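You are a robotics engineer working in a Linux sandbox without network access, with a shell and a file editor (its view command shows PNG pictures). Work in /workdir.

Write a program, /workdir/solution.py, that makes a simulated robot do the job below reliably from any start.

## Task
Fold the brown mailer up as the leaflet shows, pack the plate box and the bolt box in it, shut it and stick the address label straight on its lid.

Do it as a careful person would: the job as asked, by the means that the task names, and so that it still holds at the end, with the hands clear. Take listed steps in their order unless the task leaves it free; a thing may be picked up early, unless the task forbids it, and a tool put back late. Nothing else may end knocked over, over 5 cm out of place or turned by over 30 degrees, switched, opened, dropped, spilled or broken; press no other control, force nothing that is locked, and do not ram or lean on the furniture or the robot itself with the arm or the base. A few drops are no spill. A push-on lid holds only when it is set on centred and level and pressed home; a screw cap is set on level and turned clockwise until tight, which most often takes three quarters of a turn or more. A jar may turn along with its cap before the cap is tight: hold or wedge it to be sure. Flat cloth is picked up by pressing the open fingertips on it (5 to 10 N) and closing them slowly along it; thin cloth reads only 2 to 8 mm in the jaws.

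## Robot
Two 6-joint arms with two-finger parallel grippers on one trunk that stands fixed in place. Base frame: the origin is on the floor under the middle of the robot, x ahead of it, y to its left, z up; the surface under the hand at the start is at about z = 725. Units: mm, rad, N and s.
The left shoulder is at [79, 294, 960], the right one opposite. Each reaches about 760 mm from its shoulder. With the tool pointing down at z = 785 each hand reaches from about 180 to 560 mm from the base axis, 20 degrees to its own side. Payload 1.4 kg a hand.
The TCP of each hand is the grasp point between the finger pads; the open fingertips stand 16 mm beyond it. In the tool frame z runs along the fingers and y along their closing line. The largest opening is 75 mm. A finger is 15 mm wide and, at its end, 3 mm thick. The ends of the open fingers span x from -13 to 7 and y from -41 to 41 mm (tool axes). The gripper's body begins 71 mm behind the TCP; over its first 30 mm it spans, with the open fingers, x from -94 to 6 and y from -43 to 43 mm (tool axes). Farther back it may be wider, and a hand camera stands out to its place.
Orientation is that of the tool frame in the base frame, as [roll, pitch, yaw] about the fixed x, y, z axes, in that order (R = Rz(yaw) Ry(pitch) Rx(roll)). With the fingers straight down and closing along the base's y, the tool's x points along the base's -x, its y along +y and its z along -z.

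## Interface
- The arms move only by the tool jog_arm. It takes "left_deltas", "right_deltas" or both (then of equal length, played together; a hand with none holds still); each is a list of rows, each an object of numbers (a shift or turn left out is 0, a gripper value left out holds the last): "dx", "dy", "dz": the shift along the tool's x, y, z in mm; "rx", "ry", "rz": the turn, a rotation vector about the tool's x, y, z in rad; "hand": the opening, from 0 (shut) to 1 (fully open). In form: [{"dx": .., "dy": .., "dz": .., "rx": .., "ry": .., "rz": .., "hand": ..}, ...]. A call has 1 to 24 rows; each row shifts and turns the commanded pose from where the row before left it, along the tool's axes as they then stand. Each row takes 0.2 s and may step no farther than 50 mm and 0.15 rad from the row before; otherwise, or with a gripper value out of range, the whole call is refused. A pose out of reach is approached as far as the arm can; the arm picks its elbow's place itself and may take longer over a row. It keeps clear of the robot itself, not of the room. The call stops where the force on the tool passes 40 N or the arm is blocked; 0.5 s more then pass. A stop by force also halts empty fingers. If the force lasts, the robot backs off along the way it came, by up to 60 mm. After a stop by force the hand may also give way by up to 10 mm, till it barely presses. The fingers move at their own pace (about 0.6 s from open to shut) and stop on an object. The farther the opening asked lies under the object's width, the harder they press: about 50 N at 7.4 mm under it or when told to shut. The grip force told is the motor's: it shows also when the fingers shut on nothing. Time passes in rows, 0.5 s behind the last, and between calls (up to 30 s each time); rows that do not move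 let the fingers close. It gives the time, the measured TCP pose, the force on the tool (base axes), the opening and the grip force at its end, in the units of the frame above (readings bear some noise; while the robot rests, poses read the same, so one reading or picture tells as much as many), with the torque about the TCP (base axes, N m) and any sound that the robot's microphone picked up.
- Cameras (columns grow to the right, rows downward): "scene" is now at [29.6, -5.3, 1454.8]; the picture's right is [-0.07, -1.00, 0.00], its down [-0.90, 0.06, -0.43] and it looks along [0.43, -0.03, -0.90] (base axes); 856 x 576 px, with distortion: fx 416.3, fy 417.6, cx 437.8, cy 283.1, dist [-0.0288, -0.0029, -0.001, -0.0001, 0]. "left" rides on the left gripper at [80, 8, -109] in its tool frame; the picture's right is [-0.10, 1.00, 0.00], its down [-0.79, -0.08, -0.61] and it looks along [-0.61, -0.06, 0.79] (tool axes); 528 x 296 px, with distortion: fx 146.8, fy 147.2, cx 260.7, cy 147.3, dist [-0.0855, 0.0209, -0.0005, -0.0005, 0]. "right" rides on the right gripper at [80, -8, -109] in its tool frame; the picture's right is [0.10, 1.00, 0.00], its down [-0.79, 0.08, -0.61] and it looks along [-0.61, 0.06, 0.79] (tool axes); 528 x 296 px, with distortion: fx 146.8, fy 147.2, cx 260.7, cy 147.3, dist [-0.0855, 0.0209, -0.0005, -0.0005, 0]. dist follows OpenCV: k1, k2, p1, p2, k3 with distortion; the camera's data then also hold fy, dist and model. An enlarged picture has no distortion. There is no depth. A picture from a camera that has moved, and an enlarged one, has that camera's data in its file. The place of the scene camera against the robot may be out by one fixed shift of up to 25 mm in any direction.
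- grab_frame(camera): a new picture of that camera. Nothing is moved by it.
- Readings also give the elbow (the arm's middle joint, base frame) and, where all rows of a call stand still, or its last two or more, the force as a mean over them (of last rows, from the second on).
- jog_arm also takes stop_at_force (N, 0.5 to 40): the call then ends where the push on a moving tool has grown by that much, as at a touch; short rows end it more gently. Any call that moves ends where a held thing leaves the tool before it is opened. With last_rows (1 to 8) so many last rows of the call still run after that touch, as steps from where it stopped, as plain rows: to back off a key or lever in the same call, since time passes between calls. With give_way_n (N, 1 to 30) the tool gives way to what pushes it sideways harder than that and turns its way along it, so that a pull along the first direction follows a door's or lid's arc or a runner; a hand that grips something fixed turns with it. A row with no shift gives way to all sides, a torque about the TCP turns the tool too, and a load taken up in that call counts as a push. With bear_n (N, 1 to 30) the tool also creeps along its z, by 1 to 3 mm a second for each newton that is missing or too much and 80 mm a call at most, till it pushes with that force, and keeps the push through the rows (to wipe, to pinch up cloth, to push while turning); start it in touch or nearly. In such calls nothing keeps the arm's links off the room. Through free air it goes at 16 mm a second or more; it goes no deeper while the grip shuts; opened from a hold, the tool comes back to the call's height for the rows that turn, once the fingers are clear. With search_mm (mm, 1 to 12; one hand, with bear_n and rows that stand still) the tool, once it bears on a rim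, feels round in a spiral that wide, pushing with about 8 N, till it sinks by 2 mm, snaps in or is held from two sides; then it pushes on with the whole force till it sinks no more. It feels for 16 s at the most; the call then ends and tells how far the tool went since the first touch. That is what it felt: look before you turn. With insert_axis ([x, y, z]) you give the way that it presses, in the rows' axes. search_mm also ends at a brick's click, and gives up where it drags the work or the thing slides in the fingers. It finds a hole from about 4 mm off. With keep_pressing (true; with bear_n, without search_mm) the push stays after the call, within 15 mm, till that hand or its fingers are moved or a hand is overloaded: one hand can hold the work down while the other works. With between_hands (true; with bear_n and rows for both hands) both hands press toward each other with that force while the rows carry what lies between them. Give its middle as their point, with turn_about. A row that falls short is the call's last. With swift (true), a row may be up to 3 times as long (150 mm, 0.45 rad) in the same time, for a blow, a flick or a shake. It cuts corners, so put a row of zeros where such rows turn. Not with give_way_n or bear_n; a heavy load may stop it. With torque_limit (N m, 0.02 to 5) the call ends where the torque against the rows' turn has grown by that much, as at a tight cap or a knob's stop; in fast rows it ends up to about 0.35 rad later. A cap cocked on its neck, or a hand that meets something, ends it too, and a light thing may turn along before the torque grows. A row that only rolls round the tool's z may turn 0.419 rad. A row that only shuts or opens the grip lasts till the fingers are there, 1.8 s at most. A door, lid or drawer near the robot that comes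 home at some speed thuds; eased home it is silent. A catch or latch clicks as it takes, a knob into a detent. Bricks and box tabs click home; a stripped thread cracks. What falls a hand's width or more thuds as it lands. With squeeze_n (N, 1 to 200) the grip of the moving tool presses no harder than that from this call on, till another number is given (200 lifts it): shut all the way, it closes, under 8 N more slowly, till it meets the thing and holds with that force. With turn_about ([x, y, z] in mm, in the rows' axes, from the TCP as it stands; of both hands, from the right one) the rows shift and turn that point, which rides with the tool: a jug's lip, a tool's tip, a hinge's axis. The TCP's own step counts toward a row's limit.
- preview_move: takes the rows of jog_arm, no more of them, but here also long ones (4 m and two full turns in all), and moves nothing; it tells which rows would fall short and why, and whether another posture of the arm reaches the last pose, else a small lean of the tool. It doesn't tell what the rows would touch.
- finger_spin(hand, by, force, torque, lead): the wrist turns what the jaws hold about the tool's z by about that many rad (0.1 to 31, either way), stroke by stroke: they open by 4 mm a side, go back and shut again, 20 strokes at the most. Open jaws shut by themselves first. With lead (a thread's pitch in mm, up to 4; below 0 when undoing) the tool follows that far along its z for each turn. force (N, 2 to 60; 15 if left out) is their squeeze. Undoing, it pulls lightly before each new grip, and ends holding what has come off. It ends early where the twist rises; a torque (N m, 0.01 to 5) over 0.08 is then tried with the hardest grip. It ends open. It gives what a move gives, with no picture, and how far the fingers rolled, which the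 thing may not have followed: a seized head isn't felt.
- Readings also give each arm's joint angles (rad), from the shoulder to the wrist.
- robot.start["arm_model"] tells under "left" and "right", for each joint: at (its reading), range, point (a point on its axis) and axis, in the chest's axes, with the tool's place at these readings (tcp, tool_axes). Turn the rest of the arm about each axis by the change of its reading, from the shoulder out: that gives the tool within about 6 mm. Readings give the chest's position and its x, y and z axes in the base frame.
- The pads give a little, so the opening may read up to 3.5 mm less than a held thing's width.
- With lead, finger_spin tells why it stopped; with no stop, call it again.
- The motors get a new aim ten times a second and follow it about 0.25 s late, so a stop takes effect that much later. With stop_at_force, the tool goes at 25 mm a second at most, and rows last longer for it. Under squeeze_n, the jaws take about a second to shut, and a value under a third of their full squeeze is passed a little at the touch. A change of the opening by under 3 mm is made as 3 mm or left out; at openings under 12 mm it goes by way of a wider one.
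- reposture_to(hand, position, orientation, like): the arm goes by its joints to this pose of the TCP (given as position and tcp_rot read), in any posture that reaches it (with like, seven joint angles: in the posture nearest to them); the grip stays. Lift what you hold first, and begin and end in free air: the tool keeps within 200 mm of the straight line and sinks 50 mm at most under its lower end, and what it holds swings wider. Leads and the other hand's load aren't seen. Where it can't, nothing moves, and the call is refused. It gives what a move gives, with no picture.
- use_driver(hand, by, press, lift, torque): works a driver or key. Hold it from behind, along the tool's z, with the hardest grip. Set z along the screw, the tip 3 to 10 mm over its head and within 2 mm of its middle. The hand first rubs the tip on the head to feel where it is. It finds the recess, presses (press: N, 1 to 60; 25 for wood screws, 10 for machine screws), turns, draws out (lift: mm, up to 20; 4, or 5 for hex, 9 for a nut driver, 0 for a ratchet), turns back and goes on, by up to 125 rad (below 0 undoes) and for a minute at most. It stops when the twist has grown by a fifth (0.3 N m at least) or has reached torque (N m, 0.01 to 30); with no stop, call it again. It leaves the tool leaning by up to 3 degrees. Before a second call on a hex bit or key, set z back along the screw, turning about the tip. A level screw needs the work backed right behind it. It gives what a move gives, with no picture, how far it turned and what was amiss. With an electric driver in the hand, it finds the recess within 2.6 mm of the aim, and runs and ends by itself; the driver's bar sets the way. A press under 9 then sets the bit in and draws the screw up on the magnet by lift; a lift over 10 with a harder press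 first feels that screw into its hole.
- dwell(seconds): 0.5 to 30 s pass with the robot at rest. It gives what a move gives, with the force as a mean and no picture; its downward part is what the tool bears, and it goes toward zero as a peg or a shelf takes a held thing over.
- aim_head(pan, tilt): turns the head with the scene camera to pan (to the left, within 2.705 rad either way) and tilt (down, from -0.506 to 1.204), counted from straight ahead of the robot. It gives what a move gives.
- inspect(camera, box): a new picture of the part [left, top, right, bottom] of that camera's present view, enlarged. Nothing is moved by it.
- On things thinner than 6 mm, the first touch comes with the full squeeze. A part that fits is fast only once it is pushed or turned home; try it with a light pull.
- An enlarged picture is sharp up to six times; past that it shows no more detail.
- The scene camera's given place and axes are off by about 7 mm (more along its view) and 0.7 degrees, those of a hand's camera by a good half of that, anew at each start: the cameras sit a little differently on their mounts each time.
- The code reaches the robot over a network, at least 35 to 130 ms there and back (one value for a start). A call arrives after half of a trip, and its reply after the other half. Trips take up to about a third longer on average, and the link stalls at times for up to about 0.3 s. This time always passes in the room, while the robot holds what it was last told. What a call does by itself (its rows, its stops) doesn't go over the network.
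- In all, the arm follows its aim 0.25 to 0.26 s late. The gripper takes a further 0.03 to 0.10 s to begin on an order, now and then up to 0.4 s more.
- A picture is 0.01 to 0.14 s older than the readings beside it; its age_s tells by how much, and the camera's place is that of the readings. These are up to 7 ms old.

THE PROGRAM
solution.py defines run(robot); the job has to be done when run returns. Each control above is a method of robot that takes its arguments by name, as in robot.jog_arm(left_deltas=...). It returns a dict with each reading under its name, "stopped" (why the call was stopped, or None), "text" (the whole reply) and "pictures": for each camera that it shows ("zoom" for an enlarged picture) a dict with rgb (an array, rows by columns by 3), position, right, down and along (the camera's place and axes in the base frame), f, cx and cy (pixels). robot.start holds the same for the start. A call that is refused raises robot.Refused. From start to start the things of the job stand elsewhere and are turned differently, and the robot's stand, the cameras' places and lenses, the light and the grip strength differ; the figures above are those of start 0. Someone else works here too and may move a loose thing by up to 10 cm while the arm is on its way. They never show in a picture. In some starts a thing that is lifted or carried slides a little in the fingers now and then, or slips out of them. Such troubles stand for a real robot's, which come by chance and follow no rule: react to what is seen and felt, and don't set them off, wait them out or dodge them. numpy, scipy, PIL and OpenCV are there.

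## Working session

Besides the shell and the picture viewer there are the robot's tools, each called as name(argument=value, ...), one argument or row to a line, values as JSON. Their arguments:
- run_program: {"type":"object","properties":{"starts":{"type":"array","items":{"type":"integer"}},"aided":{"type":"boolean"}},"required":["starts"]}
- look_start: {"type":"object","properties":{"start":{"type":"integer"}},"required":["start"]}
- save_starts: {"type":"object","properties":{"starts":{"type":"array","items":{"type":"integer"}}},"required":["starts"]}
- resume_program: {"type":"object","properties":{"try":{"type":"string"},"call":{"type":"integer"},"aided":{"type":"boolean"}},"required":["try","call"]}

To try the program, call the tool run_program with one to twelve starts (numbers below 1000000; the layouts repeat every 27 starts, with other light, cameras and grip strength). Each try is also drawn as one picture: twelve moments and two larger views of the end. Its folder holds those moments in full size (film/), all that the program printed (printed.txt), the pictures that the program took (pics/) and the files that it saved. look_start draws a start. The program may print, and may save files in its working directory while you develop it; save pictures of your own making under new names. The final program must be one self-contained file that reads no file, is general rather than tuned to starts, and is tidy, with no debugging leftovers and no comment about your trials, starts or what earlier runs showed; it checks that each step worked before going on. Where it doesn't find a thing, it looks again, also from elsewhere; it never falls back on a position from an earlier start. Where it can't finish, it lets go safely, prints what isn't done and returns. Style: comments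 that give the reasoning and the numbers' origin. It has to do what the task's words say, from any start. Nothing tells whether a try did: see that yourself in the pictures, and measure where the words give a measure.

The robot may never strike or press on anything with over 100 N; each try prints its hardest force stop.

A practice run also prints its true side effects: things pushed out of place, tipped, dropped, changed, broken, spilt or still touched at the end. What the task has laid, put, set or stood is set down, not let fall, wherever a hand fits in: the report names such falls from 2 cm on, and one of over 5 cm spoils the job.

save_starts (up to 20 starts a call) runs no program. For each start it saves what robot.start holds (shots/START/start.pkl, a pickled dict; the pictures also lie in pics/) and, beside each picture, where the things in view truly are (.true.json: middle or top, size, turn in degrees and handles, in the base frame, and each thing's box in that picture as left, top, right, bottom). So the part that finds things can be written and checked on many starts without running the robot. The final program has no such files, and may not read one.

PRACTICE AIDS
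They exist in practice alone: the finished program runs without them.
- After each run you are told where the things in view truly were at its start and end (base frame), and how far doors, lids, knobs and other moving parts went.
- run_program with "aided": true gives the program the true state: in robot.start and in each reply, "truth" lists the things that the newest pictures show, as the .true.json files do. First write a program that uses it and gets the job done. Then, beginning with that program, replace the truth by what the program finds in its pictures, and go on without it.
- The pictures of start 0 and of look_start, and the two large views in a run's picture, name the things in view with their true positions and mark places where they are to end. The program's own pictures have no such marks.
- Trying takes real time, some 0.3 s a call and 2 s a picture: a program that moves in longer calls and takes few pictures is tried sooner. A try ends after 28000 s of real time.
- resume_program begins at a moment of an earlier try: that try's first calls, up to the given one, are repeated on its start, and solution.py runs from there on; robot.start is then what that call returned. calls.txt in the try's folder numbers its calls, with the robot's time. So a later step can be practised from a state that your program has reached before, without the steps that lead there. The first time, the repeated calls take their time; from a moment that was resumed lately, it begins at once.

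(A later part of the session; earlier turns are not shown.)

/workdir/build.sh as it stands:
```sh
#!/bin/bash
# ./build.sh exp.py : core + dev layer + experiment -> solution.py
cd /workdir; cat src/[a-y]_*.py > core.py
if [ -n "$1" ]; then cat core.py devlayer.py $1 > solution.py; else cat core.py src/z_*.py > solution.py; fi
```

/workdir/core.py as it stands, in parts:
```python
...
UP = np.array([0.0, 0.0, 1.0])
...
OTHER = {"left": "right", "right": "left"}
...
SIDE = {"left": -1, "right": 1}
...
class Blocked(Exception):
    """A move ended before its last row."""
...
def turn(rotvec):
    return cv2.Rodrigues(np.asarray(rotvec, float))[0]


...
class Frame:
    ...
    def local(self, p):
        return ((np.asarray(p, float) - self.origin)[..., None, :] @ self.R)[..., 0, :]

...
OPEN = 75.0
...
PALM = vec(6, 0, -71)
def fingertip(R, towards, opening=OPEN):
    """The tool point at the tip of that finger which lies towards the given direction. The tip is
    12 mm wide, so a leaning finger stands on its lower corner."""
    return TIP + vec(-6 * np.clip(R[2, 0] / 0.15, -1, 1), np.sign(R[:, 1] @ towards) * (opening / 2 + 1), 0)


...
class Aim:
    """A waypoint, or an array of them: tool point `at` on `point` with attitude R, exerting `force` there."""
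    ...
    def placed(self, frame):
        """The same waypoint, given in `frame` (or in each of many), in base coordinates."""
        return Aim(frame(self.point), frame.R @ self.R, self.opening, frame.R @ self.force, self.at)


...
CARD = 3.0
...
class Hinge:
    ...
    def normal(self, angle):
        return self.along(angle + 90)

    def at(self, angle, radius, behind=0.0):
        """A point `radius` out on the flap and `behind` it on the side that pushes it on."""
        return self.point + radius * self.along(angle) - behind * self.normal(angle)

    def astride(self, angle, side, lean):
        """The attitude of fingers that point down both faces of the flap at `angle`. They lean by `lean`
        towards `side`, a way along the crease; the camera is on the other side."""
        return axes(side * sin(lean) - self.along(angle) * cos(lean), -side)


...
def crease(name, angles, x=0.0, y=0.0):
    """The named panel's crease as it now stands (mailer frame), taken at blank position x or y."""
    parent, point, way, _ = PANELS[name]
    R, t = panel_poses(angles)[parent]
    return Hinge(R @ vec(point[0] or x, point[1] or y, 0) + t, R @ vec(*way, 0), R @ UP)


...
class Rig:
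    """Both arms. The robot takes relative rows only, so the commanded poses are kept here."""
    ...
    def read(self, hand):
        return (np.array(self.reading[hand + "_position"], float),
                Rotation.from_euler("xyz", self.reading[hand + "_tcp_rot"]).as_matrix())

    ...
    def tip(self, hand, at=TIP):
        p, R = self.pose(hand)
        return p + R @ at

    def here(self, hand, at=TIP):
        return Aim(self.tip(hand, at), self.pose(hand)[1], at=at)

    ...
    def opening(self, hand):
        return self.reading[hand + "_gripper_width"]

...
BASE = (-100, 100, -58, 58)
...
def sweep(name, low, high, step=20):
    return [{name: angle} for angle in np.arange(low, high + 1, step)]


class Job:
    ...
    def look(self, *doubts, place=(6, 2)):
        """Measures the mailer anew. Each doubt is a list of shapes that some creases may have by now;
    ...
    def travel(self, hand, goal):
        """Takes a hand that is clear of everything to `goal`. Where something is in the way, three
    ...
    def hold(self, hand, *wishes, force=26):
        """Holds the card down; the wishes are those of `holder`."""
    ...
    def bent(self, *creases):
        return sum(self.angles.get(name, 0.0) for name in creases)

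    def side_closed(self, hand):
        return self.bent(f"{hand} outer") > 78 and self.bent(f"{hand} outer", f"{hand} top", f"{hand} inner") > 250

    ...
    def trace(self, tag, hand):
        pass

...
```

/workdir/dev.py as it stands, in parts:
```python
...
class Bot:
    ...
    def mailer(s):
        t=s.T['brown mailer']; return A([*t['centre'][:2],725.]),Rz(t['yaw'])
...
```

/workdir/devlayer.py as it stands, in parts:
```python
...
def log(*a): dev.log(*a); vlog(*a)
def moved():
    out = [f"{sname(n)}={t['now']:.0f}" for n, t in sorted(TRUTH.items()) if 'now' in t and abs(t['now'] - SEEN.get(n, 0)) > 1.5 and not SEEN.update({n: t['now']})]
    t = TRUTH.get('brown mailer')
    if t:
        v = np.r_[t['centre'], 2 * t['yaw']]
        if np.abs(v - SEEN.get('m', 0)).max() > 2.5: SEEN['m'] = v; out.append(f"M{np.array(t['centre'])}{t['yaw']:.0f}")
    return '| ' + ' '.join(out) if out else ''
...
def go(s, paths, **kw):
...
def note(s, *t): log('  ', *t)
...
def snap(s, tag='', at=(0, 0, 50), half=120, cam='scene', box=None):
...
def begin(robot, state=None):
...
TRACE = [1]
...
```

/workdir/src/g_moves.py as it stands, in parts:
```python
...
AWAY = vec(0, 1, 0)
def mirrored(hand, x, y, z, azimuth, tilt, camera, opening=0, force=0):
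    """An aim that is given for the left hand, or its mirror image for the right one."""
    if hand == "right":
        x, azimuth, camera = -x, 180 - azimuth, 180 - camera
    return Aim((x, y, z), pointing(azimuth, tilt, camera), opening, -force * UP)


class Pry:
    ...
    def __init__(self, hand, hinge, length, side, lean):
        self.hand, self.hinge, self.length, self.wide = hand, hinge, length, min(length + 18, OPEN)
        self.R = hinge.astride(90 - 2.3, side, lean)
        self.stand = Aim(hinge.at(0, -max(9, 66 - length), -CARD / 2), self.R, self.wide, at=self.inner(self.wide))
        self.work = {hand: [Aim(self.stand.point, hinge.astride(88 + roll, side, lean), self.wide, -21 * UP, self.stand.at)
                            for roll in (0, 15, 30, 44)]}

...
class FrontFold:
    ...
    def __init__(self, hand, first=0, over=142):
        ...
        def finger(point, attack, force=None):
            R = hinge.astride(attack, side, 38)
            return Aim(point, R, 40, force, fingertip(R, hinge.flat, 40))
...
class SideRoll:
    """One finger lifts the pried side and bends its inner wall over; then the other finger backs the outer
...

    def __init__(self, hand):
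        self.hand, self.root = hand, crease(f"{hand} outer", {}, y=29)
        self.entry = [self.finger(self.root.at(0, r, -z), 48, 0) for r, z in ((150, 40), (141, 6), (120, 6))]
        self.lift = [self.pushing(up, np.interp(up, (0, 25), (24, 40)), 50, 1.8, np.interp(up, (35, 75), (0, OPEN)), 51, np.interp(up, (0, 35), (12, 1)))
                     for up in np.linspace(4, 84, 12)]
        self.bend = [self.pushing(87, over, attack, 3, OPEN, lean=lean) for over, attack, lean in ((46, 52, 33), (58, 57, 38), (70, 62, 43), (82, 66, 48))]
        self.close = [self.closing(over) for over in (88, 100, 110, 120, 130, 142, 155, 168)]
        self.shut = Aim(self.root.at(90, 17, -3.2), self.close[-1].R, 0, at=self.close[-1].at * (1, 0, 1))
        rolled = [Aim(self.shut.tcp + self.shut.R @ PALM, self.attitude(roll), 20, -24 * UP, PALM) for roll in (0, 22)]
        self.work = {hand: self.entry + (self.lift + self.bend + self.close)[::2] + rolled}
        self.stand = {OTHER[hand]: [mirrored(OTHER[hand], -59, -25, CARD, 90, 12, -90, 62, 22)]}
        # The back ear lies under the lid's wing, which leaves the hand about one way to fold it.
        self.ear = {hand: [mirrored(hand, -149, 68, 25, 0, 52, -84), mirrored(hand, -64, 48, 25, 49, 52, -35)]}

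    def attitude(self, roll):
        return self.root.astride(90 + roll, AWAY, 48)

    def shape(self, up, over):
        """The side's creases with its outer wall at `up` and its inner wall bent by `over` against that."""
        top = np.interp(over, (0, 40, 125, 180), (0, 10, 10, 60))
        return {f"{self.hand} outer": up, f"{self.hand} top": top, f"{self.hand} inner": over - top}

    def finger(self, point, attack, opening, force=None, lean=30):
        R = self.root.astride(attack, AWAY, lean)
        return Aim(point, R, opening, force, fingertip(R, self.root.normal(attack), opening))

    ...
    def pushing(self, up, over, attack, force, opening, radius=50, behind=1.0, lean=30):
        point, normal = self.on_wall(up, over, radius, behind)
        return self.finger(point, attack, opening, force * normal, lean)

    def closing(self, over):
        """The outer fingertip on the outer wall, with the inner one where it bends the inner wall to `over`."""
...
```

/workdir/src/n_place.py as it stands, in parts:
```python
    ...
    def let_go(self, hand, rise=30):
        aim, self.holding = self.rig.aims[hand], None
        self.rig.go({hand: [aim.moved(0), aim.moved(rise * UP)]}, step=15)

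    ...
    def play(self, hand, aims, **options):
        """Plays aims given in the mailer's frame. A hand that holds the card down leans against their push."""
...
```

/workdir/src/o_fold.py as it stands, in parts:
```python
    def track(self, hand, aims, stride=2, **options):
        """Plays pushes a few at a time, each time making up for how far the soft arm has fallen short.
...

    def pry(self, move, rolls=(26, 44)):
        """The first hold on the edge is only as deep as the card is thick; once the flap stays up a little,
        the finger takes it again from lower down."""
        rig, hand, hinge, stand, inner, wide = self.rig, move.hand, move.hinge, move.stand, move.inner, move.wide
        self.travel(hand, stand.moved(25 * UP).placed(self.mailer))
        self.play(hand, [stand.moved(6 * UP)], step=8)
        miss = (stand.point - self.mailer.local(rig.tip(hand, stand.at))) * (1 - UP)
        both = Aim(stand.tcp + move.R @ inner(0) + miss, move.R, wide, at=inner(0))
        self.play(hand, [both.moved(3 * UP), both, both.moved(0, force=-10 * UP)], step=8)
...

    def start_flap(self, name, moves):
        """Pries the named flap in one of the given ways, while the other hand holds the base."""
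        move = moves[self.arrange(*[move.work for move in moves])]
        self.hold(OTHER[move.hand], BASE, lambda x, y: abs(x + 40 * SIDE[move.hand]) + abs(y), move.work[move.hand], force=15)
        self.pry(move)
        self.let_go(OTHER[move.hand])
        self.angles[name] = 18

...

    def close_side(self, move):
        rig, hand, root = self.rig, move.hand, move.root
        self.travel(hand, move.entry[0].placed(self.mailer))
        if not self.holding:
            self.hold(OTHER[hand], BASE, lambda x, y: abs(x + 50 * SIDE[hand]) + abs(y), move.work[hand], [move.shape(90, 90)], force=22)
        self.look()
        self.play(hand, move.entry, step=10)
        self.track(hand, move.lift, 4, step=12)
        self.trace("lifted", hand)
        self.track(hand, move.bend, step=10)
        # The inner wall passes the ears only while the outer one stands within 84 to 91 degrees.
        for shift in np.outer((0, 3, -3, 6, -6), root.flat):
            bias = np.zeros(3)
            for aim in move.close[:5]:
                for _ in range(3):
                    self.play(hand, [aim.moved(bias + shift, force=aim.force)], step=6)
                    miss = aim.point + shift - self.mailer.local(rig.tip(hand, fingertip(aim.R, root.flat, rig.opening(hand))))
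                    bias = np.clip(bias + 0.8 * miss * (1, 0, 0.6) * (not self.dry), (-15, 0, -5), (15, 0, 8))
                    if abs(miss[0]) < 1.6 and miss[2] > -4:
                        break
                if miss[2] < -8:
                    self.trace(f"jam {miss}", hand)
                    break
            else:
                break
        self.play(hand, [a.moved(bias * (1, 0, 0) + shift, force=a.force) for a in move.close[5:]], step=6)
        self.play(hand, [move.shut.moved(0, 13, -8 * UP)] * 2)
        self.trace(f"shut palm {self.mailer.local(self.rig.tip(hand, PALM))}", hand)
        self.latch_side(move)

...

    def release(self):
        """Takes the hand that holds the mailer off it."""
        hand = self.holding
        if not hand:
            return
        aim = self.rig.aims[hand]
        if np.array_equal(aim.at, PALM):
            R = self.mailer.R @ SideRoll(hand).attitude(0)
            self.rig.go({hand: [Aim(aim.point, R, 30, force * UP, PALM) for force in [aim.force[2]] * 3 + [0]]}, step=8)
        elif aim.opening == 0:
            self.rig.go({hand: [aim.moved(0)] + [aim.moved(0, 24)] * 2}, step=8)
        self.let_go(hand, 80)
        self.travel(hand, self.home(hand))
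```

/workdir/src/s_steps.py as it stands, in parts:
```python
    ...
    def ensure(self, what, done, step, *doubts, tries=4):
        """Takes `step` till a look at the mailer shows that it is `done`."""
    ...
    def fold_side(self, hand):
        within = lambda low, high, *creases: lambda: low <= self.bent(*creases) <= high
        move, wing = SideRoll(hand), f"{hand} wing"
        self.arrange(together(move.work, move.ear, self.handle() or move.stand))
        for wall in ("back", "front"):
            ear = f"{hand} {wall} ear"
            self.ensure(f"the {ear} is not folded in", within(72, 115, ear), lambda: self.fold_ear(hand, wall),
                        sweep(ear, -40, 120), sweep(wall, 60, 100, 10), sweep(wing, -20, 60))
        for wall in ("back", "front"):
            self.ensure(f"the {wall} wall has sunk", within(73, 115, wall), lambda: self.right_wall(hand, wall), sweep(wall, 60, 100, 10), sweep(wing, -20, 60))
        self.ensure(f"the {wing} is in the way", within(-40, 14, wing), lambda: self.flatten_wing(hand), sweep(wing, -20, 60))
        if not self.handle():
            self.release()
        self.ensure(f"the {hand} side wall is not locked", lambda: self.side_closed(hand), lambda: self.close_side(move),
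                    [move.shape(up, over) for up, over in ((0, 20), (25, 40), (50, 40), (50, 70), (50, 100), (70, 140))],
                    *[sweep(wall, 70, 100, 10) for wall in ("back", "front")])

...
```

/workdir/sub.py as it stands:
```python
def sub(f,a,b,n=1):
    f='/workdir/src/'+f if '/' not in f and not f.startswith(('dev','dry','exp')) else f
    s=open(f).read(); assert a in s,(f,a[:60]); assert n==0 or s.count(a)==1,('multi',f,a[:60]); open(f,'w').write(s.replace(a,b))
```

```bash
cd /workdir && python3 - <<'EOF'
s=open('src/o_fold.py').read()
a=s.index('    def pry(self'); b=s.index('    def start_flap')
s=s[:a]+'''    def pry(self, move):
        """The first hold on the edge is only as deep as the card is thick; once the flap stays up a little,
        the finger takes it again from lower down."""
        rig, hand, hinge, stand, inner, wide = self.rig, move.hand, move.hinge, move.stand, move.inner, move.wide
        push, axis, outwards = -21 * UP, self.mailer.R @ np.cross(hinge.flat, hinge.raised), self.mailer.R @ hinge.flat
        rolls, shift = [26, 44], 0.0

        def rolled(angle, opening, width, part=1.0):
            # The squeeze draws the inner fingertip towards the crease: pull against that.
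            force = part * push - 4 * min(angle / 20, 1) * (opening < wide) * outwards
            return Aim(pivot.point, turn(axis * np.radians(angle)) @ pivot.R, opening, force, inner(width))
        self.travel(hand, stand.moved(25 * UP).placed(self.mailer))
        for _ in range(4):
            self.play(hand, [stand.moved(shift * hinge.flat + 8 * UP)], step=8)
            miss = (stand.point + shift * hinge.flat - self.mailer.local(rig.tip(hand, stand.at))) * (1 - UP)
            both = Aim(stand.tcp + move.R @ inner(0) + shift * hinge.flat + miss, move.R, wide, at=inner(0))
            self.play(hand, [both.moved(3 * UP), both, both.moved(0, force=-10 * UP)], step=8)
            for _ in range(2):
                rig.go({hand: rig.here(hand, inner(0.6 * wide)).moved(0, force=push)}, step=8)
            rig.go({hand: [rig.aims[hand].moved(0, move.length - 12, push)] * 2}, squeeze_n=12)
            # The opening tells how far inside the crease the inner fingertip stands, unless the outer one
            # has stood on the flap and slid along it.
            width = rig.opening(hand) if not self.dry else move.length + 7
            pivot, inside = rig.here(hand, inner(width)), width - move.length + 1
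            shift += 3.5 if inside < -8 else np.clip(inside - move.inside + 2, -5, 2)
            roll = rolls.pop(0) if inside > 3 else 1
            # The jaws may follow only as far as the rising edge comes nearer. Left to shut, they would
            # draw the inner fingertip onto the flap, which would lay it flat again.
            rig.go({hand: [rolled(a, width - (4 if a < 28 else 7.5), width) for a in np.linspace(0, roll, 8)]}, swing=0.06)
            self.trace(f"rolled from {width:.0f}", hand)
            rig.go({hand: [rolled(roll, wide, wide)] * 2}, squeeze_n=200)
            rig.go({hand: [rolled(a, wide, wide, 0.5) for a in np.linspace(roll, 1, 4)]}, swing=0.1)
            self.let_go(hand, 14 if rolls else 45)
            if not rolls:
                return
        self.let_go(hand)

'''+s[b:]
open('src/o_fold.py','w').write(s)
from sub import sub
sub('g_moves.py','''        self.stand = Aim(hinge.at(0, -max(9, 66 - length), -CARD / 2),''','''        self.inside = max(9, 66 - length)
        self.stand = Aim(hinge.at(0, -self.inside, -CARD / 2),''')
sub('n_place.py','''        aim, self.holding = self.rig.aims[hand], None
        self.rig.go(''','''        aim, self.holding = self.rig.aims[hand], None if self.holding == hand else self.holding
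        self.rig.go(''')
EOF
grep -n "let_go" src/*.py | cut -c1-120
cat > exp.py <<'EOF'
@guarded
def run(robot):
    S = os.getcwd().split('start')[-1]
    job = begin(robot, f'/workdir/runs/107_start{S}/left_side_wall_locked.pkl'); TRACE[0] = 2; ONLY[0] = 'left'
    _press = Rig.go
    move = SideRoll('left')
    job.close_side(move)
    job.snap('end', at=(-100, 0, 40), half=60)
EOF
./build.sh exp.py
```

```text
src/m_job.py:147:            self.let_go(hand)
src/n_place.py:54:    def let_go(self, hand, rise=30):
src/o_fold.py:45:            self.let_go(hand, 14 if rolls else 45)
src/o_fold.py:48:        self.let_go(hand)
src/o_fold.py:55:        self.let_go(OTHER[move.hand])
src/o_fold.py:70:        self.let_go(OTHER[hand])
src/o_fold.py:85:        self.let_go(OTHER[hand], 70)
src/o_fold.py:95:        self.let_go(OTHER[hand])
src/o_fold.py:222:        self.let_go(hand, 80)
src/q_shut.py:63:        self.let_go("left", 110)
src/r_label.py:55:        self.let_go("left", 35)
```

resume_program(
  try="107_start10",
  call=372,
  aided=true,
)

```text
start 10: the program ran to its end; ended at 883 s after 51 calls; force stops 0; side effects: kit box left side is still touched; kit box left inner is still touched; kit box left roll is still touched; picture: runs/111_start10/film.png
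truly, at the start (base frame, mm): brown mailer middle [394.0, 21.0, 726.0], turned -90.0 degrees; plate box middle [336.0, 366.0, 735.0], turned -179.0 degrees; brown mailer inside top [398.0, 21.0, 728.0], turned -90.0 degrees; bolt box middle [536.0, 351.0, 734.0], turned 176.0 degrees; address label middle [570.0, -256.0, 800.0], turned -124.0 degrees; brown mailer left inner wall middle [394.0, 230.0, 726.0], turned to 0.0 degrees (shut 90.0, open 0.0); brown mailer left wall top middle [394.0, 196.0, 726.0], turned to 0.0 degrees (shut 90.0, open 0.0); brown mailer left outer wall middle [394.0, 161.0, 726.0], turned to 0.0 degrees (shut 90.0, open 0.0); brown mailer right front ear middle [302.0, -111.0, 726.0], turned to -0.0 degrees (shut 90.0, open 0.0); brown mailer front wall middle [301.0, 21.0, 726.0], turned to 0.0 degrees (shut 90.0, open 0.0); brown mailer left front ear middle [302.0, 153.0, 726.0], turned to -0.0 degrees (shut 90.0, open 0.0); brown mailer left back ear middle [486.0, 153.0, 726.0], turned to 0.0 degrees (shut 90.0, open 0.0); brown mailer right outer wall middle [394.0, -119.0, 726.0], turned to 0.0 degrees (shut 90.0, open 0.0); brown mailer right wall top middle [393.0, -154.0, 726.0], turned to 0.0 degrees (shut 90.0, open 0.0); brown mailer right inner wall middle [393.0, -188.0, 726.0], turned to 0.0 degrees (shut 90.0, open 0.0); brown mailer right back ear middle [485.0, -112.0, 726.0], turned to 0.0 degrees (shut 90.0, open 0.0)
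truly, at the end (base frame, mm): brown mailer middle [442.0, 27.0, 726.0], turned -90.0 degrees; plate box middle [336.0, 366.0, 735.0], turned -179.0 degrees; brown mailer inside top [446.0, 27.0, 728.0], turned -90.0 degrees; bolt box middle [536.0, 351.0, 734.0], turned 176.0 degrees; address label middle [570.0, -256.0, 800.0], turned -124.0 degrees; brown mailer left outer wall middle [442.0, 135.0, 758.0], turned to 90.4 degrees (shut 90.0, open 0.0); brown mailer left inner wall middle [442.0, 129.0, 761.0], turned to 110.2 degrees (shut 90.0, open 0.0); brown mailer left back ear middle [480.0, 132.0, 760.0], turned to 90.0 degrees (shut 90.0, open 0.0); brown mailer left wall top middle [442.0, 131.0, 791.0], turned to 69.8 degrees (shut 90.0, open 0.0); brown mailer left front ear middle [404.0, 132.0, 760.0], turned to 90.0 degrees (shut 90.0, open 0.0); brown mailer left lid wing middle [515.0, 147.0, 850.0], turned to 12.0 degrees (shut 90.0, open 0.0); brown mailer back wall middle [507.0, 27.0, 758.0], turned to 83.2 degrees (shut 90.0, open 0.0); brown mailer front wall middle [377.0, 27.0, 758.0], turned to 83.2 degrees (shut 90.0, open 0.0); brown mailer lid middle [519.0, 27.0, 848.0], turned to -1.3 degrees (shut 90.0, open 0.0); brown mailer tuck flap middle [532.0, 27.0, 935.0], turned to 0.1 degrees (shut 90.0, open 0.0); brown mailer right back ear middle [507.0, -106.0, 756.0], turned to -1.3 degrees (shut 90.0, open 0.0)
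truly, parts that move: brown mailer left inner wall turns from 90 (shut) to 0 (open) degrees: 0 at the start, 0 to 125.9 on the way, 110.2 at the end; brown mailer left wall top turns from 90 (shut) to 0 (open) degrees: 0 at the start, 0 to 73.6 on the way, 69.8 at the end; brown mailer left outer wall turns from 90 (shut) to 0 (open) degrees: 0 at the start, -0.9 to 91.4 on the way, 90.4 at the end; brown mailer right front ear turns from 90 (shut) to 0 (open) degrees: -0 at the start, -0.8 to -0 on the way, -0.8 at the end; brown mailer front wall turns from 90 (shut) to 0 (open) degrees: 0 at the start, 0 to 89.9 on the way, 83.2 at the end; brown mailer left front ear turns from 90 (shut) to 0 (open) degrees: -0 at the start, -0.8 to 154.3 on the way, 90 at the end; brown mailer left back ear turns from 90 (shut) to 0 (open) degrees: 0 at the start, -4.3 to 159.9 on the way, 90 at the end; brown mailer right outer wall turns from 90 (shut) to 0 (open) degrees: 0 at the start, 0 to 2.1 on the way, 0.1 at the end
```

```bash
cd /workdir && grep -v travel runs/111_start10/verbose.txt | sed 's/ r e\[[^]]*\] F/ r/; s/ w62[^ ]*//' | cut -c1-150 | tail -60
```

```text
 holder right free 9 apart 24 at [59 -50 3] z [-0 -0 -10] x [-0 -10 0]
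 approach 0.86
821s hold:1516 r[-1 0 10] 
823s hold:1516 r[1 -1 23] 
 look share 0.89 moved [-0 -0] -0.0
 true/seen back=78/79 front=79/79 Lfe=90/90 Linner=18/19 Rinner=18/19 | err [-5 7] 0.5
826s close_side:1875 l e[-5 -1 -2] F[-2 0 0] w0/43 r[1 -1 23] 
828s track:1718 l e[3 -2 1] F[-2 1 -2] w0/43 r[1 0 23] | Linner=32 Louter=26 Ltop=8
SNAP 0 828s miss [-3 2 -1] bias -2 w0 F[-2 1 -2]: Lbe=94 Lfe=90 Linner=32 Louter=26 Ltop=8 Lwing=12 | [442.0, 32.0, 727.0] yaw -89 tilt 0
830s track:1718 l e[2 -3 0] F[-2 3 -1] w37/0 r[1 -1 23] | Linner=35 Louter=53
SNAP 1 830s miss [-0 3 -1] bias -2 w37 F[-2 3 -1]: Lbe=94 Lfe=90 Linner=35 Louter=54 Ltop=9 Lwing=12 | [442.0, 32.0, 727.0] yaw -89 tilt 0
831s track:1718 l e[2 -5 3] F[-1 -2 1] w75/0 r[1 1 23] | Louter=81
SNAP 2 831s miss [-1 5 -4] bias -1 w75 F[-1 -2 1]: Lbe=94 Lfe=90 Linner=35 Louter=81 Ltop=9 Lwing=12 | [442.0, 32.0, 726.0] yaw -89 tilt 0
SNAP 3 831s lifted w75 F[-1 -2 1]: Lbe=94 Lfe=90 Linner=35 Louter=81 Ltop=9 Lwing=12 | [442.0, 32.0, 726.0] yaw -89 tilt 0
833s track:1718 l e[5 -7 -1] F[-1 0 1] w75/0 r[4 -2 23] | Linner=42 Louter=90 Ltop=12
SNAP 4 833s miss [-5 7 1] bias -2 w75 F[-1 0 1]: Lbe=94 Lfe=91 Linner=42 Louter=90 Ltop=12 Lwing=12 | [442.0, 32.0, 726.0] yaw -89 tilt 0
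835s track:1718 l e[-2 -6 -4] F[-0 1 3] w75/0 r[1 -1 22] | Lfe=94 Linner=61 Ltop=14
SNAP 5 835s miss [3 6 1] bias -3 w75 F[-0 1 3]: Lbe=94 Lfe=94 Linner=61 Louter=91 Ltop=14 Lwing=12 | [442.0, 32.0, 726.0] yaw -89 tilt 0
836s close_side:1884 l e[-5 -12 -8] F[-2 -2 3] w56/0 r[0 -1 24] | Linner=80
837s close_side:1884 l e[-7 -14 -13] F[-1 -1 2] w56/0 r[1 -0 23] | Linner=83
838s close_side:1884 l e[-7 -15 -16] F[-0 0 2] w56/0 r[1 0 23] | Ltop=12
839s close_side:1884 l e[-5 -16 -12] F[0 0 2] w53/0 r[1 -0 23] | Linner=88
840s close_side:1884 l e[-4 -15 -12] F[0 -1 2] w53/0 r[-0 -0 23] 
840s close_side:1884 l e[-5 -15 -11] F[-1 -0 2] w48/0 r[0 0 22] | Lbe=96 Linner=99
842s close_side:1884 l e[-3 -13 -9] F[-1 -2 2] w43/1 r[0 -1 23] | Lbe=94 Lfe=93 Linner=108
843s close_side:1884 l e[-2 -12 -7] F[-1 -2 2] w38/0 r[-1 -0 23] | Linner=116 Ltop=10
844s close_side:1894 l e[1 -5 10] F[-4 -9 14] w23/48 r[1 0 22] | Lbe=90 Lfe=90 Linner=126 Ltop=23 M[445 31 726]-90
846s close_side:1895 l e[3 -6 16] F[-6 -14 28] w16/32 r[0 0 24] | Ltop=36
SNAP 6 846s shut palm [-102 -41 93] w16 F[-6 -14 28]: Lbe=90 Lfe=90 Linner=124 Louter=90 Ltop=37 Lwing=12 | [445.0, 31.0, 726.0] yaw -91 tilt 0
849s latch_side:1907 l e[4 -1 3] F[0 -0 1] w16/10 r[0 0 22] | back=81 front=81 Linner=123 Ltop=43
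851s latch_side:1907 l e[2 -2 -4] F[-0 1 8] w16/6 r[1 -2 24] | Ltop=48
854s latch_side:1907 l e[-1 -6 -14] F[1 4 7] w14/5 r[-0 -1 23] | Ltop=54
855s latch_side:1907 l e[-1 -6 -10] F[1 3 16] w14/6 r[0 -0 23] | Linner=121 Ltop=57
857s latch_side:1911 l e[-2 -6 -10] F[-1 3 17] w12/14 r[1 0 23] | Ltop=59
858s latch_side:1911 l e[0 -5 -9] F[-3 2 17] w13/19 r[1 0 23] 
860s latch_side:1911 l e[ 2 -5 -10] F[-5 -1 17] w16/18 r[-0 -0 23] | front=83 Linner=117 Ltop=63
861s latch_side:1911 l e[ 4 -4 -10] F[-2 -1 15] w19/17 r[-1 -1 22] | back=83
862s latch_side:1911 l e[ 5 -4 -11] F[-4 -2 17] w21/20 r[-0 -0 23] | Linner=114 Ltop=66
865s latch_side:1911 l e[-1 -6 -11] F[1 1 16] w13/4 r[1 1 23] | Linner=116 Ltop=64
866s latch_side:1911 l e[-2 -6 -11] F[-2 0 17] w12/21 r[1 -0 22] 
868s latch_side:1911 l e[ 1 -5 -10] F[-6 -1 17] w14/26 r[-0 -1 24] | Linner=113 Ltop=67
870s latch_side:1911 l e[ 4 -5 -11] F[-5 -2 18] w20/24 r[-0 0 24] | Linner=110 Ltop=70
SNAP 7 870s latch 23 25 clicks 0 w20 F[-5 -2 18]: Lbe=90 Lfe=90 Linner=110 Louter=90 Ltop=70 Lwing=12 | [444.0, 32.0, 726.0] yaw -90 tilt 0
872s latch_side:1913 l e[-2 -6 -11] F[4 5 16] w20/0 r[0 0 22] | Linner=104 Ltop=67
875s let_go:1521 r[-0 2 -1] | Linner=100 Ltop=71
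881s latch_side:1917 l e[-1 -5 -8] F[1 2 9] w9/21 | Linner=111 Ltop=69 M[442 28 727]-91
882s latch_side:1918 l e[2 -6 -8] F[-4 -2 12] w10/25 
SNAP 8 882s end: Lbe=90 Lfe=90 Linner=110 Louter=90 Ltop=70 Lwing=12 | [442.0, 27.0, 726.0] yaw -90 tilt 0
END real 80s cpu 2s sim 882s calls 51
```

```bash
cd /workdir
python3 - <<'EOF'
s=open('src/o_fold.py').read()
a=s.index('    def close_side(self'); b=s.index('    def release(self')
s=s[:a]+'''    def close_side(self, hand):
        move = SideRoll(hand, self.bent(f"{hand} outer"), self.bent(f"{hand} top", f"{hand} inner"))
        rig, root = self.rig, move.root
        self.travel(hand, move.entry[0].placed(self.mailer))
        if not self.holding:
            self.hold(OTHER[hand], BASE, lambda x, y: abs(x + 50 * SIDE[hand]) + abs(y), move.work[hand], [move.shape(90, 90)], force=20)
        self.look()
        self.play(hand, move.entry, step=10)
        self.track(hand, move.lift, 4, step=12)
        self.trace("lifted", hand)
        self.track(hand, move.bend, step=10)
        # The inner wall passes the ears only while the outer one stands within 84 to 91 degrees.
        for shift in np.outer((0, 3, -3, 6, -6), root.flat):
            bias = np.zeros(3)
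            for aim in move.close[:-3]:
                for _ in range(3):
                    self.play(hand, [aim.moved(bias + shift, force=aim.force)], step=6)
                    miss = aim.point + shift - self.mailer.local(rig.tip(hand, fingertip(aim.R, root.flat, rig.opening(hand))))
                    bias = np.clip(bias + 0.8 * miss * (1, 0, 0.6) * (not self.dry), (-15, 0, -5), (15, 0, 8))
                    if abs(miss[0]) < 1.6 and miss[2] > -4:
                        break
                if miss[2] < -8:
                    self.trace(f"jam {miss}", hand)
                    break
            else:
                break
        self.play(hand, [a.moved(bias * (1, 0, 0) + shift, force=a.force) for a in move.close[-3:]], step=6)
        self.latch_side(move)

    def latch_side(self, move):
        """Rolling the hand about its palm works as a cam, and brings the tabs over their slots."""
        rig, hand, clicks = self.rig, move.hand, self.rig.clicks
        palm = self.mailer.local(rig.tip(hand, PALM)) * (1, 0, 1) + move.palm * AWAY

        def press(roll, force, squeeze, opening=0):
            """The hand sinks as the wall gives, so the force is fed forward from where it has got to."""
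            palm[2] = self.mailer.local(rig.tip(hand, PALM))[2]
            aim = Aim(palm, move.attitude(roll), opening, -force * UP, PALM).placed(self.mailer)
            rig.go({hand: [aim] * 3}, step=8, swing=0.04, squeeze_n=squeeze)
            self.note(f"palm {self.mailer.local(rig.tip(hand, PALM))}")
            return palm[2] - self.mailer.local(rig.tip(hand, PALM))[2]
        press(0, 8, 35, 13)
        for force, rolls in itertools.product((23, 27), ((7, 11, 15, 19, 23), (3, 13, 23))):
            if rig.clicks > clicks:
                break
            for part in (0.5, 0.8, 1, 1, 1, 1):
                if press(7, part * force, 9) < 2.5 and part == 1:
                    break
            for roll in rolls:
                if rig.clicks == clicks:
                    press(roll, force, 16 if len(rolls) > 3 else 25)
        self.trace(f"latch {roll} {force} clicks {rig.clicks - clicks}", hand)
        if rig.clicks == clicks and not self.dry:
            raise Blocked("the tabs do not click")
        press(3, 20, 200, 22)
        self.angles.update({f"{hand} outer": 90, f"{hand} top": 82, f"{hand} inner": 97})
        # The hand stays on the finished wall, to hold the box and to move it.
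        self.release()
        press(3, 14, 200, 4)
        press(8, 14, 200, 4)
        self.holding = hand

'''+s[b:]
open('src/o_fold.py','w').write(s)
s=open('src/g_moves.py').read()
a=s.index('    def __init__(self, hand):\n        self.hand, self.root'); b=s.index('        self.stand = {OTHER[hand]: [mirrored(OTHER[hand], -59')
s=s[:a]+'''    def __init__(self, hand, first=0, bent=0):
        """`first` and `bent` are the angles that outer and inner wall have kept from an earlier go."""
        self.hand, self.root = hand, crease(f"{hand} outer", {}, y=29)
        self.entry = [self.finger(self.root.at(0, r, -z), 48, 0) for r, z in ((150, 40), (141, 6), (120, 6))]
        self.lift = [self.pushing(up, max(np.interp(up, (0, 25), (24, 40)), bent + 4), 50, 1.8, np.interp(up, (35, 75), (0, OPEN)), 51, np.interp(up, (0, 35), (12, 1)))
                     for up in np.linspace(max(first, 4), 84, 12)]
        self.bend = [self.pushing(87, over, attack, 3, OPEN, lean=lean) for over, attack, lean in ((46, 52, 33), (58, 57, 38), (70, 62, 43), (82, 66, 48)) if over > bent + 4]
        self.close = [self.closing(over) for over in (88, 100, 110, 120, 130, 142, 155, 168) if over > min(bent, 115)]
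        if bent > 80:
            # A push on so bent an inner wall would bend it on, not raise the outer one.
            R = self.root.astride(58, AWAY, 48)
            self.lift = [Aim(self.root.at(up, 45, 2), R, OPEN, 4 * self.root.normal(up), fingertip(R, self.root.flat)) for up in np.linspace(min(first, 80), 88, 8)]
        if first > 15:
            self.entry = [self.lift[0].moved(15 * self.root.flat - back * self.lift[0].R[:, 2]) for back in (50, 0)]
        shut = Aim(self.root.at(90, 17, -3.2), self.close[-1].R, 0, at=self.close[-1].at * (1, 0, 1))
        self.palm = shut.tcp + shut.R @ PALM
        rolled = [Aim(self.palm, self.attitude(roll), 20, -24 * UP, PALM) for roll in (0, 22)]
        self.work = {hand: self.entry + (self.lift + self.bend + self.close)[::2] + rolled}
'''+s[b:]
open('src/g_moves.py','w').write(s)
from sub import sub
sub('s_steps.py','''lambda: self.close_side(move),
                    [move.shape(up, over) for up, over in ((0, 20), (25, 40), (50, 40), (50, 70), (50, 100), (70, 140))],''','''lambda: self.close_side(hand),
                    [move.shape(up, over) for up, over in ((0, 20), (25, 40), (50, 40), (50, 70), (50, 100), (70, 140))],''')
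EOF
cat > exp.py <<'EOF'
@guarded
def run(robot):
    S = os.getcwd().split('start')[-1]
    job = begin(robot, f'/workdir/runs/107_start{S}/left_side_wall_locked.pkl'); TRACE[0] = 0; ONLY[0] = 'left'
    hand = 'left'; move = SideRoll(hand); real = Job.latch_side; count = [0]
    def latch(job, move):
        count[0] += 1
        if count[0] == 1: raise Blocked('test')
        real(job, move)
    Job.latch_side = latch
    job.ensure(f"the {hand} side wall is not locked", lambda: job.side_closed(hand), lambda: job.close_side(hand),
                    [move.shape(up, over) for up, over in ((0, 20), (25, 40), (50, 40), (50, 70), (50, 100), (70, 140))],
                    *[sweep(wall, 70, 100, 10) for wall in ("back", "front")], tries=2)
    job.snap('end', at=(-100, 0, 40), half=60)
EOF
./build.sh exp.py
```

```text
(no output)
```

resume_program(
  try="107_start10",
  call=372,
  aided=true,
)

```text
start 10: the program ran to its end; ended at 965 s after 86 calls; force stops 0; side effects: none; picture: runs/112_start10/film.png
truly, at the start (base frame, mm): brown mailer middle [394.0, 21.0, 726.0], turned -90.0 degrees; plate box middle [336.0, 366.0, 735.0], turned -179.0 degrees; brown mailer inside top [398.0, 21.0, 728.0], turned -90.0 degrees; bolt box middle [536.0, 351.0, 734.0], turned 176.0 degrees; address label middle [570.0, -256.0, 800.0], turned -124.0 degrees; brown mailer left inner wall middle [394.0, 230.0, 726.0], turned to 0.0 degrees (shut 90.0, open 0.0); brown mailer left wall top middle [394.0, 196.0, 726.0], turned to 0.0 degrees (shut 90.0, open 0.0); brown mailer left outer wall middle [394.0, 161.0, 726.0], turned to 0.0 degrees (shut 90.0, open 0.0); brown mailer right front ear middle [302.0, -111.0, 726.0], turned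 to -0.0 degrees (shut 90.0, open 0.0); brown mailer front wall middle [301.0, 21.0, 726.0], turned to 0.0 degrees (shut 90.0, open 0.0); brown mailer left front ear middle [302.0, 153.0, 726.0], turned to -0.0 degrees (shut 90.0, open 0.0); brown mailer left back ear middle [486.0, 153.0, 726.0], turned to 0.0 degrees (shut 90.0, open 0.0); brown mailer right outer wall middle [394.0, -119.0, 726.0], turned to 0.0 degrees (shut 90.0, open 0.0); brown mailer right wall top middle [393.0, -154.0, 726.0], turned to 0.0 degrees (shut 90.0, open 0.0); brown mailer right inner wall middle [393.0, -188.0, 726.0], turned to 0.0 degrees (shut 90.0, open 0.0); brown mailer right back ear middle [485.0, -112.0, 726.0], turned to 0.0 degrees (shut 90.0, open 0.0)
truly, at the end (base frame, mm): brown mailer middle [445.0, 59.0, 726.0], turned -94.0 degrees; plate box middle [336.0, 366.0, 735.0], turned -179.0 degrees; brown mailer inside top [449.0, 59.0, 728.0], turned -94.0 degrees; bolt box middle [536.0, 351.0, 734.0], turned 176.0 degrees; address label middle [570.0, -256.0, 800.0], turned -124.0 degrees; brown mailer left inner wall middle [457.0, 224.0, 788.0], turned to 69.2 degrees (shut 90.0, open 0.0); brown mailer left wall top middle [457.0, 227.0, 756.0], turned to 5.0 degrees (shut 90.0, open 0.0); brown mailer left front ear middle [410.0, 167.0, 763.0], turned to 90.1 degrees (shut 90.0, open 0.0); brown mailer left outer wall middle [455.0, 196.0, 740.0], turned to 26.0 degrees (shut 90.0, open 0.0); brown mailer left lid wing middle [560.0, 171.0, 842.0], turned to 11.9 degrees (shut 90.0, open 0.0); brown mailer left back ear middle [501.0, 158.0, 765.0], turned to 93.6 degrees (shut 90.0, open 0.0); brown mailer right inner wall middle [429.0, -148.0, 736.0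], turned to 18.0 degrees (shut 90.0, open 0.0); label feeder middle [608.0, -281.0, 762.0], turned -124.0 degrees; brown mailer front wall middle [375.0, 64.0, 757.0], turned to 75.0 degrees (shut 90.0, open 0.0); brown mailer right wall top middle [432.0, -115.0, 727.0], turned to 0.6 degrees (shut 90.0, open 0.0); brown mailer right front ear middle [365.0, -68.0, 756.0], turned to -0.8 degrees (shut 90.0, open 0.0)
truly, parts that move: brown mailer left inner wall turns from 90 (shut) to 0 (open) degrees: 0 at the start, 0 to 149.3 on the way, 69.2 at the end; brown mailer left wall top turns from 90 (shut) to 0 (open) degrees: 0 at the start, 0 to 21.5 on the way, 5 at the end; brown mailer left outer wall turns from 90 (shut) to 0 (open) degrees: 0 at the start, 0 to 91.1 on the way, 26 at the end; brown mailer right front ear turns from 90 (shut) to 0 (open) degrees: -0 at the start, -0.8 to -0 on the way, -0.8 at the end; brown mailer front wall turns from 90 (shut) to 0 (open) degrees: 0 at the start, 0 to 92.3 on the way, 75 at the end; brown mailer left front ear turns from 90 (shut) to 0 (open) degrees: -0 at the start, -0 to 100.2 on the way, 90.1 at the end; brown mailer left back ear turns from 90 (shut) to 0 (open) degrees: 0 at the start, 0 to 99 on the way, 93.6 at the end; brown mailer right outer wall turns from 90 (shut) to 0 (open) degrees: 0 at the start, 0 to 0 on the way, 0 at the end
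```

```bash
cd /workdir && grep -v travel runs/112_start10/verbose.txt | sed 's/ r e\[[^]]*\] F/ r/; s/ w62[^ ]*//' | cut -c1-150 | awk '/close_side.*Linner=12/{f=1} f' | tail -60
```

```text
904s latch_side:1927 l e[6 -6 -0] F[-2 -6 27] w8/20 r[-0 0 21] 
 palm [-92 -41 58]
906s latch_side:1927 l e[8 -6 -1] F[-0 -4 27] w11/17 r[-0 -0 22] | Linner=124
 palm [-90 -41 57]
907s latch_side:1927 l e[9 -5 -1] F[-0 -7 26] w13/20 r[1 0 21] 
 palm [-89 -40 56]
910s latch_side:1923 l e[4 -3 5] F[0 -6 19] w6/8 r[1 0 21] | Linner=126
 palm [-94 -38 61]
912s latch_side:1923 l e[4 -5 -1] F[1 -1 20] w6/8 r[-0 1 21] 
 palm [-94 -40 60]
914s latch_side:1923 l e[4 -6 -1] F[-0 -3 24] w6/6 r[0 -0 21] 
 palm [-94 -41 58]
915s latch_side:1927 l e[2 -7 -1] F[3 -1 25] w4/21 r[0 -0 22] 
 palm [-96 -42 57]
917s latch_side:1927 l e[5 -7 -1] F[-5 -10 27] w6/28 r[0 0 21] | back=68 Lfe=98 Louter=15
 palm [-93 -42 57]
919s latch_side:1927 l e[9 -5 -1] F[-4 -9 28] w12/29 r[0 1 22] | Lfe=100 Linner=123 Louter=16
 palm [-89 -40 56]
921s latch_side:1923 l e[4 -3 4] F[-0 -3 19] w6/7 r[0 0 22] | Linner=126
 palm [-94 -38 60]
923s latch_side:1923 l e[3 -6 -2] F[0 -2 22] w5/9 r[1 0 21] 
 palm [-95 -41 58]
925s latch_side:1923 l e[3 -8 -4] F[-0 -3 27] w5/9 r[0 0 21] 
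 palm [-95 -43 55]
926s latch_side:1923 l e[2 -9 -2] F[-0 -4 29] w5/9 r[-0 0 21] 
 palm [-96 -44 53]
928s latch_side:1927 l e[2 -9 -0] F[-1 -6 33] w5/16 r[0 1 21] 
 palm [-96 -44 52]
929s latch_side:1927 l e[4 -7 1] F[-2 -5 31] w6/19 r[1 -0 21] 
 palm [-94 -42 53]
930s latch_side:1927 l e[5 -7 -0] F[-3 -7 30] w7/20 r[1 -0 21] 
 palm [-93 -42 53]
932s latch_side:1927 l e[7 -7 -1] F[-1 -7 30] w10/19 r[-0 0 21] | Linner=123
 palm [-91 -42 52]
933s latch_side:1927 l e[9 -7 -1] F[-1 -7 31] w13/19 r[-1 0 20] | Lbe=99 Linner=122 Ltop=11
 palm [-89 -42 51]
936s latch_side:1923 l e[5 -2 9] F[1 -8 24] w7/5 r[1 1 22] | back=66 Linner=124
 palm [-93 -37 60]
938s latch_side:1923 l e[4 -5 -1] F[1 -3 22] w5/6 r[0 0 22] | Louter=15
 palm [-94 -40 58]
940s latch_side:1923 l e[3 -7 -3] F[1 -2 27] w5/6 r[-0 1 21] 
 palm [-95 -42 55]
941s latch_side:1923 l e[3 -9 -3] F[-0 -1 28] w5/4 r[1 0 22] 
 palm [-96 -44 53]
942s latch_side:1923 l e[3 -9 -0] F[-0 -4 30] w5/5 r[0 0 21] 
 palm [-95 -44 52]
944s latch_side:1927 l e[1 -9 0] F[1 -3 31] w4/21 r[1 1 20] | Linner=126
 palm [-97 -44 52]
946s latch_side:1927 l e[5 -7 1] F[-5 -9 32] w6/27 r[1 1 21] | Lbe=97 Linner=124
 palm [-93 -42 53]
948s latch_side:1927 l e[8 -6 -2] F[-4 -7 31] w12/26 r[0 1 20] | Lbe=99 Linner=100 Louter=25 Ltop=8
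 palm [-90 -41 51]
 BLOCKED the left side wall is not locked: the tabs do not click
952s recover:2319 l e[-1 -4 -5] F[1 -0 -1] w26/0 r[1 0 21] | front=75 Lbe=94 Lfe=90 Linner=87
956s recover:2319 r[-1 1 -1] w75/0 | Louter=26
 look share 0.91 moved [-27 -1] -3.9
 true/seen front=75/75 Lbe=94/94 Louter=26/25 Ltop=5/11 | err [-6 5] 0.3
CRASH GiveUp('the left side wall is not locked') run:2664 ensure:2354
SNAP 2 963s crash: Lbe=94 Lfe=90 Linner=69 Louter=26 Ltop=5 Lwing=12 | [445.0, 59.0, 726.0] yaw -94 tilt 0
END real 160s cpu 7s sim 963s calls 86
```

```bash
cd /workdir && grep -v travel runs/112_start10/verbose.txt | sed 's/ r e\[[^]]*\] F/ r/; s/ w62[^ ]*//' | cut -c1-150 | awk '/^84[0-9]s/{f=1} /^90[0-9]s/{exit} f' | grep -v '^ palm' | head -44
```

```text
840s close_side:1893 l e[-4 -14 -9] F[-0 -1 1] w43/0 r[-1 0 21] | Linner=108
841s close_side:1893 l e[-4 -12 -7] F[-1 -1 1] w38/0 r[0 1 21] | Lbe=91 Linner=119 Ltop=9
843s close_side:1903 l e[0 -5 11] F[-5 -9 13] w23/48 r[-0 -0 20] | Lfe=90 Linner=126 Ltop=22 M[445 31 726]-90
 BLOCKED the left side wall is not locked: test
846s recover:2319 l e[-2 -3 -3] F[0 1 -1] w37/0 r[1 -1 21] | Lbe=88 Linner=68 Louter=51 Ltop=8
849s recover:2319 r[1 -0 0] w75/0 
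 look share 0.86 moved [1 2] -1.3
 true/seen Lbe=88/90 Linner=68/50! Louter=51/48 Ltop=8/28! Lwing=12/15 | err [-5 7] 0.2
== 857s left side wall locked RETRY
 holder right free 9 apart 26 at [59 -50 3] z [-0 -0 -10] x [-0 -10 0]
 approach 0.84
871s hold:1524 r[2 -1 10] 
873s hold:1524 r[-1 2 23] 
 look share 0.88 moved [0 0] 0.0
 true/seen Linner=68/50! Ltop=8/28! | err [-5 7] 0.2
875s close_side:1884 l e[-0 -3 1] F[-1 -1 1] w25/0 r[-0 1 22] 
876s track:1726 l e[0 -7 -2] F[-2 -1 1] w43/0 r[0 1 21] | Linner=75 Louter=57
878s track:1726 l e[-14 -4 -4] F[-6 -2 5] w68/0 r[2 0 21] | Linner=102 Louter=37 Ltop=14
879s track:1726 l e[-33 4 -19] F[-7 -4 4] w74/2 r[1 1 21] | Linner=122 Louter=10 Ltop=17 M[447 29 726]-92
881s close_side:1893 l e[-7 -20 -21] F[0 2 -0] w56/0 r[1 0 22] | Linner=141 Louter=23
882s close_side:1893 l e[-9 -22 -23] F[1 0 1] w56/0 r[1 -0 20] | Linner=134
883s close_side:1893 l e[-9 -23 -22] F[0 -0 0] w56/0 r[1 -0 21] 
884s close_side:1893 l e[-8 -23 -20] F[-1 -1 1] w52/0 r[-0 1 21] | Lbe=90 Linner=137 Louter=26
885s close_side:1893 l e[-7 -21 -16] F[-0 -0 1] w48/0 r[0 0 20] 
886s close_side:1893 l e[-6 -20 -18] F[0 -1 1] w48/0 r[1 0 21] 
888s close_side:1893 l e[-4 -19 -15] F[-0 -1 0] w43/0 r[1 1 21] | Linner=139 Ltop=15
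888s close_side:1893 l e[-4 -19 -15] F[1 -2 1] w43/0 r[0 0 21] 
890s close_side:1893 l e[-4 -16 -13] F[0 -2 1] w38/0 r[1 -0 21] | Louter=24
891s close_side:1903 l e[1 -7 -3] F[-0 -2 2] w17/0 r[1 2 20] | Linner=147
893s latch_side:1918 l e[-3 -14 -13] F[1 1 1] w13/0 r[1 0 21] | Lbe=93 Linner=149 Louter=16
895s latch_side:1923 l e[ 1 -16 -5] F[-1 -4 15] w4/13 r[-0 -0 23] | Lbe=95 Lfe=95 Linner=138 Ltop=12
897s latch_side:1923 l e[ 2 -16 -3] F[-2 -8 24] w5/12 r[0 0 20] | front=81 Lbe=97 Lfe=98 Louter=19
899s latch_side:1923 l e[ 2 -16 -3] F[-1 -6 28] w6/12 r[-0 1 20] | back=76 Linner=134
```

```bash
cd /workdir && python3 - <<'EOF'
from sub import sub
sub('g_moves.py','''50, 1.8, np.interp(up, (35, 75), (0, OPEN)), 51,''','''50, 1.8, OPEN if first > 15 else np.interp(up, (35, 75), (0, OPEN)), 51,''')
sub('g_moves.py','''            R = self.root.astride(58, AWAY, 48)
            self.lift = [Aim(self.root.at(up, 45, 2), R, OPEN, 4 * self.root.normal(up), fingertip(R, self.root.flat)) for up in np.linspace(min(first, 80), 88, 8)]
''','''            R = self.root.astride(62, AWAY, 48)
            self.lift = [Aim(self.root.at(up, 48, 2), R, OPEN, 3.5 * self.root.normal(up), fingertip(R, self.root.flat)) for up in np.linspace(min(first, 80), 88, 8)]
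''')
sub('o_fold.py','''            for roll in rolls:
                if rig.clicks == clicks:''','''            # Outer wall, ears and inner wall read 9 mm or more.
            if rig.opening(hand) < 7.5 and not self.dry:
                raise Blocked("the side wall is not between the fingers")
            for roll in rolls:
                if rig.clicks == clicks:''')
EOF
cat > exp.py <<'EOF'
@guarded
def run(robot):
    S = os.getcwd().split('start')[-1]
    job = begin(robot, f'/workdir/runs/107_start{S}/left_side_wall_locked.pkl'); TRACE[0] = 0; ONLY[0] = 'left'
    hand = 'left'; move = SideRoll(hand); real = Job.latch_side; count = [0, 0]
    def latch(job, move):
        count[0] += 1
        if count[0] == 1: raise Blocked('test')
        real(job, move)
    def note(job, *t):
        log('  ', *t)
        if t[0].startswith('palm') and count[0] == 2:
            count[1] += 1
            if count[1] == 6: raise Blocked('test 2')
    Job.latch_side = latch; Job.note = note
    job.ensure(f"the {hand} side wall is not locked", lambda: job.side_closed(hand), lambda: job.close_side(hand),
                    [move.shape(up, over) for up, over in ((0, 20), (25, 40), (50, 40), (50, 70), (50, 100), (70, 140))],
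                    *[sweep(wall, 70, 100, 10) for wall in ("back", "front")], tries=3)
    job.snap('end', at=(-100, 0, 40), half=60)
EOF
./build.sh exp.py
```

```text
(no output)
```

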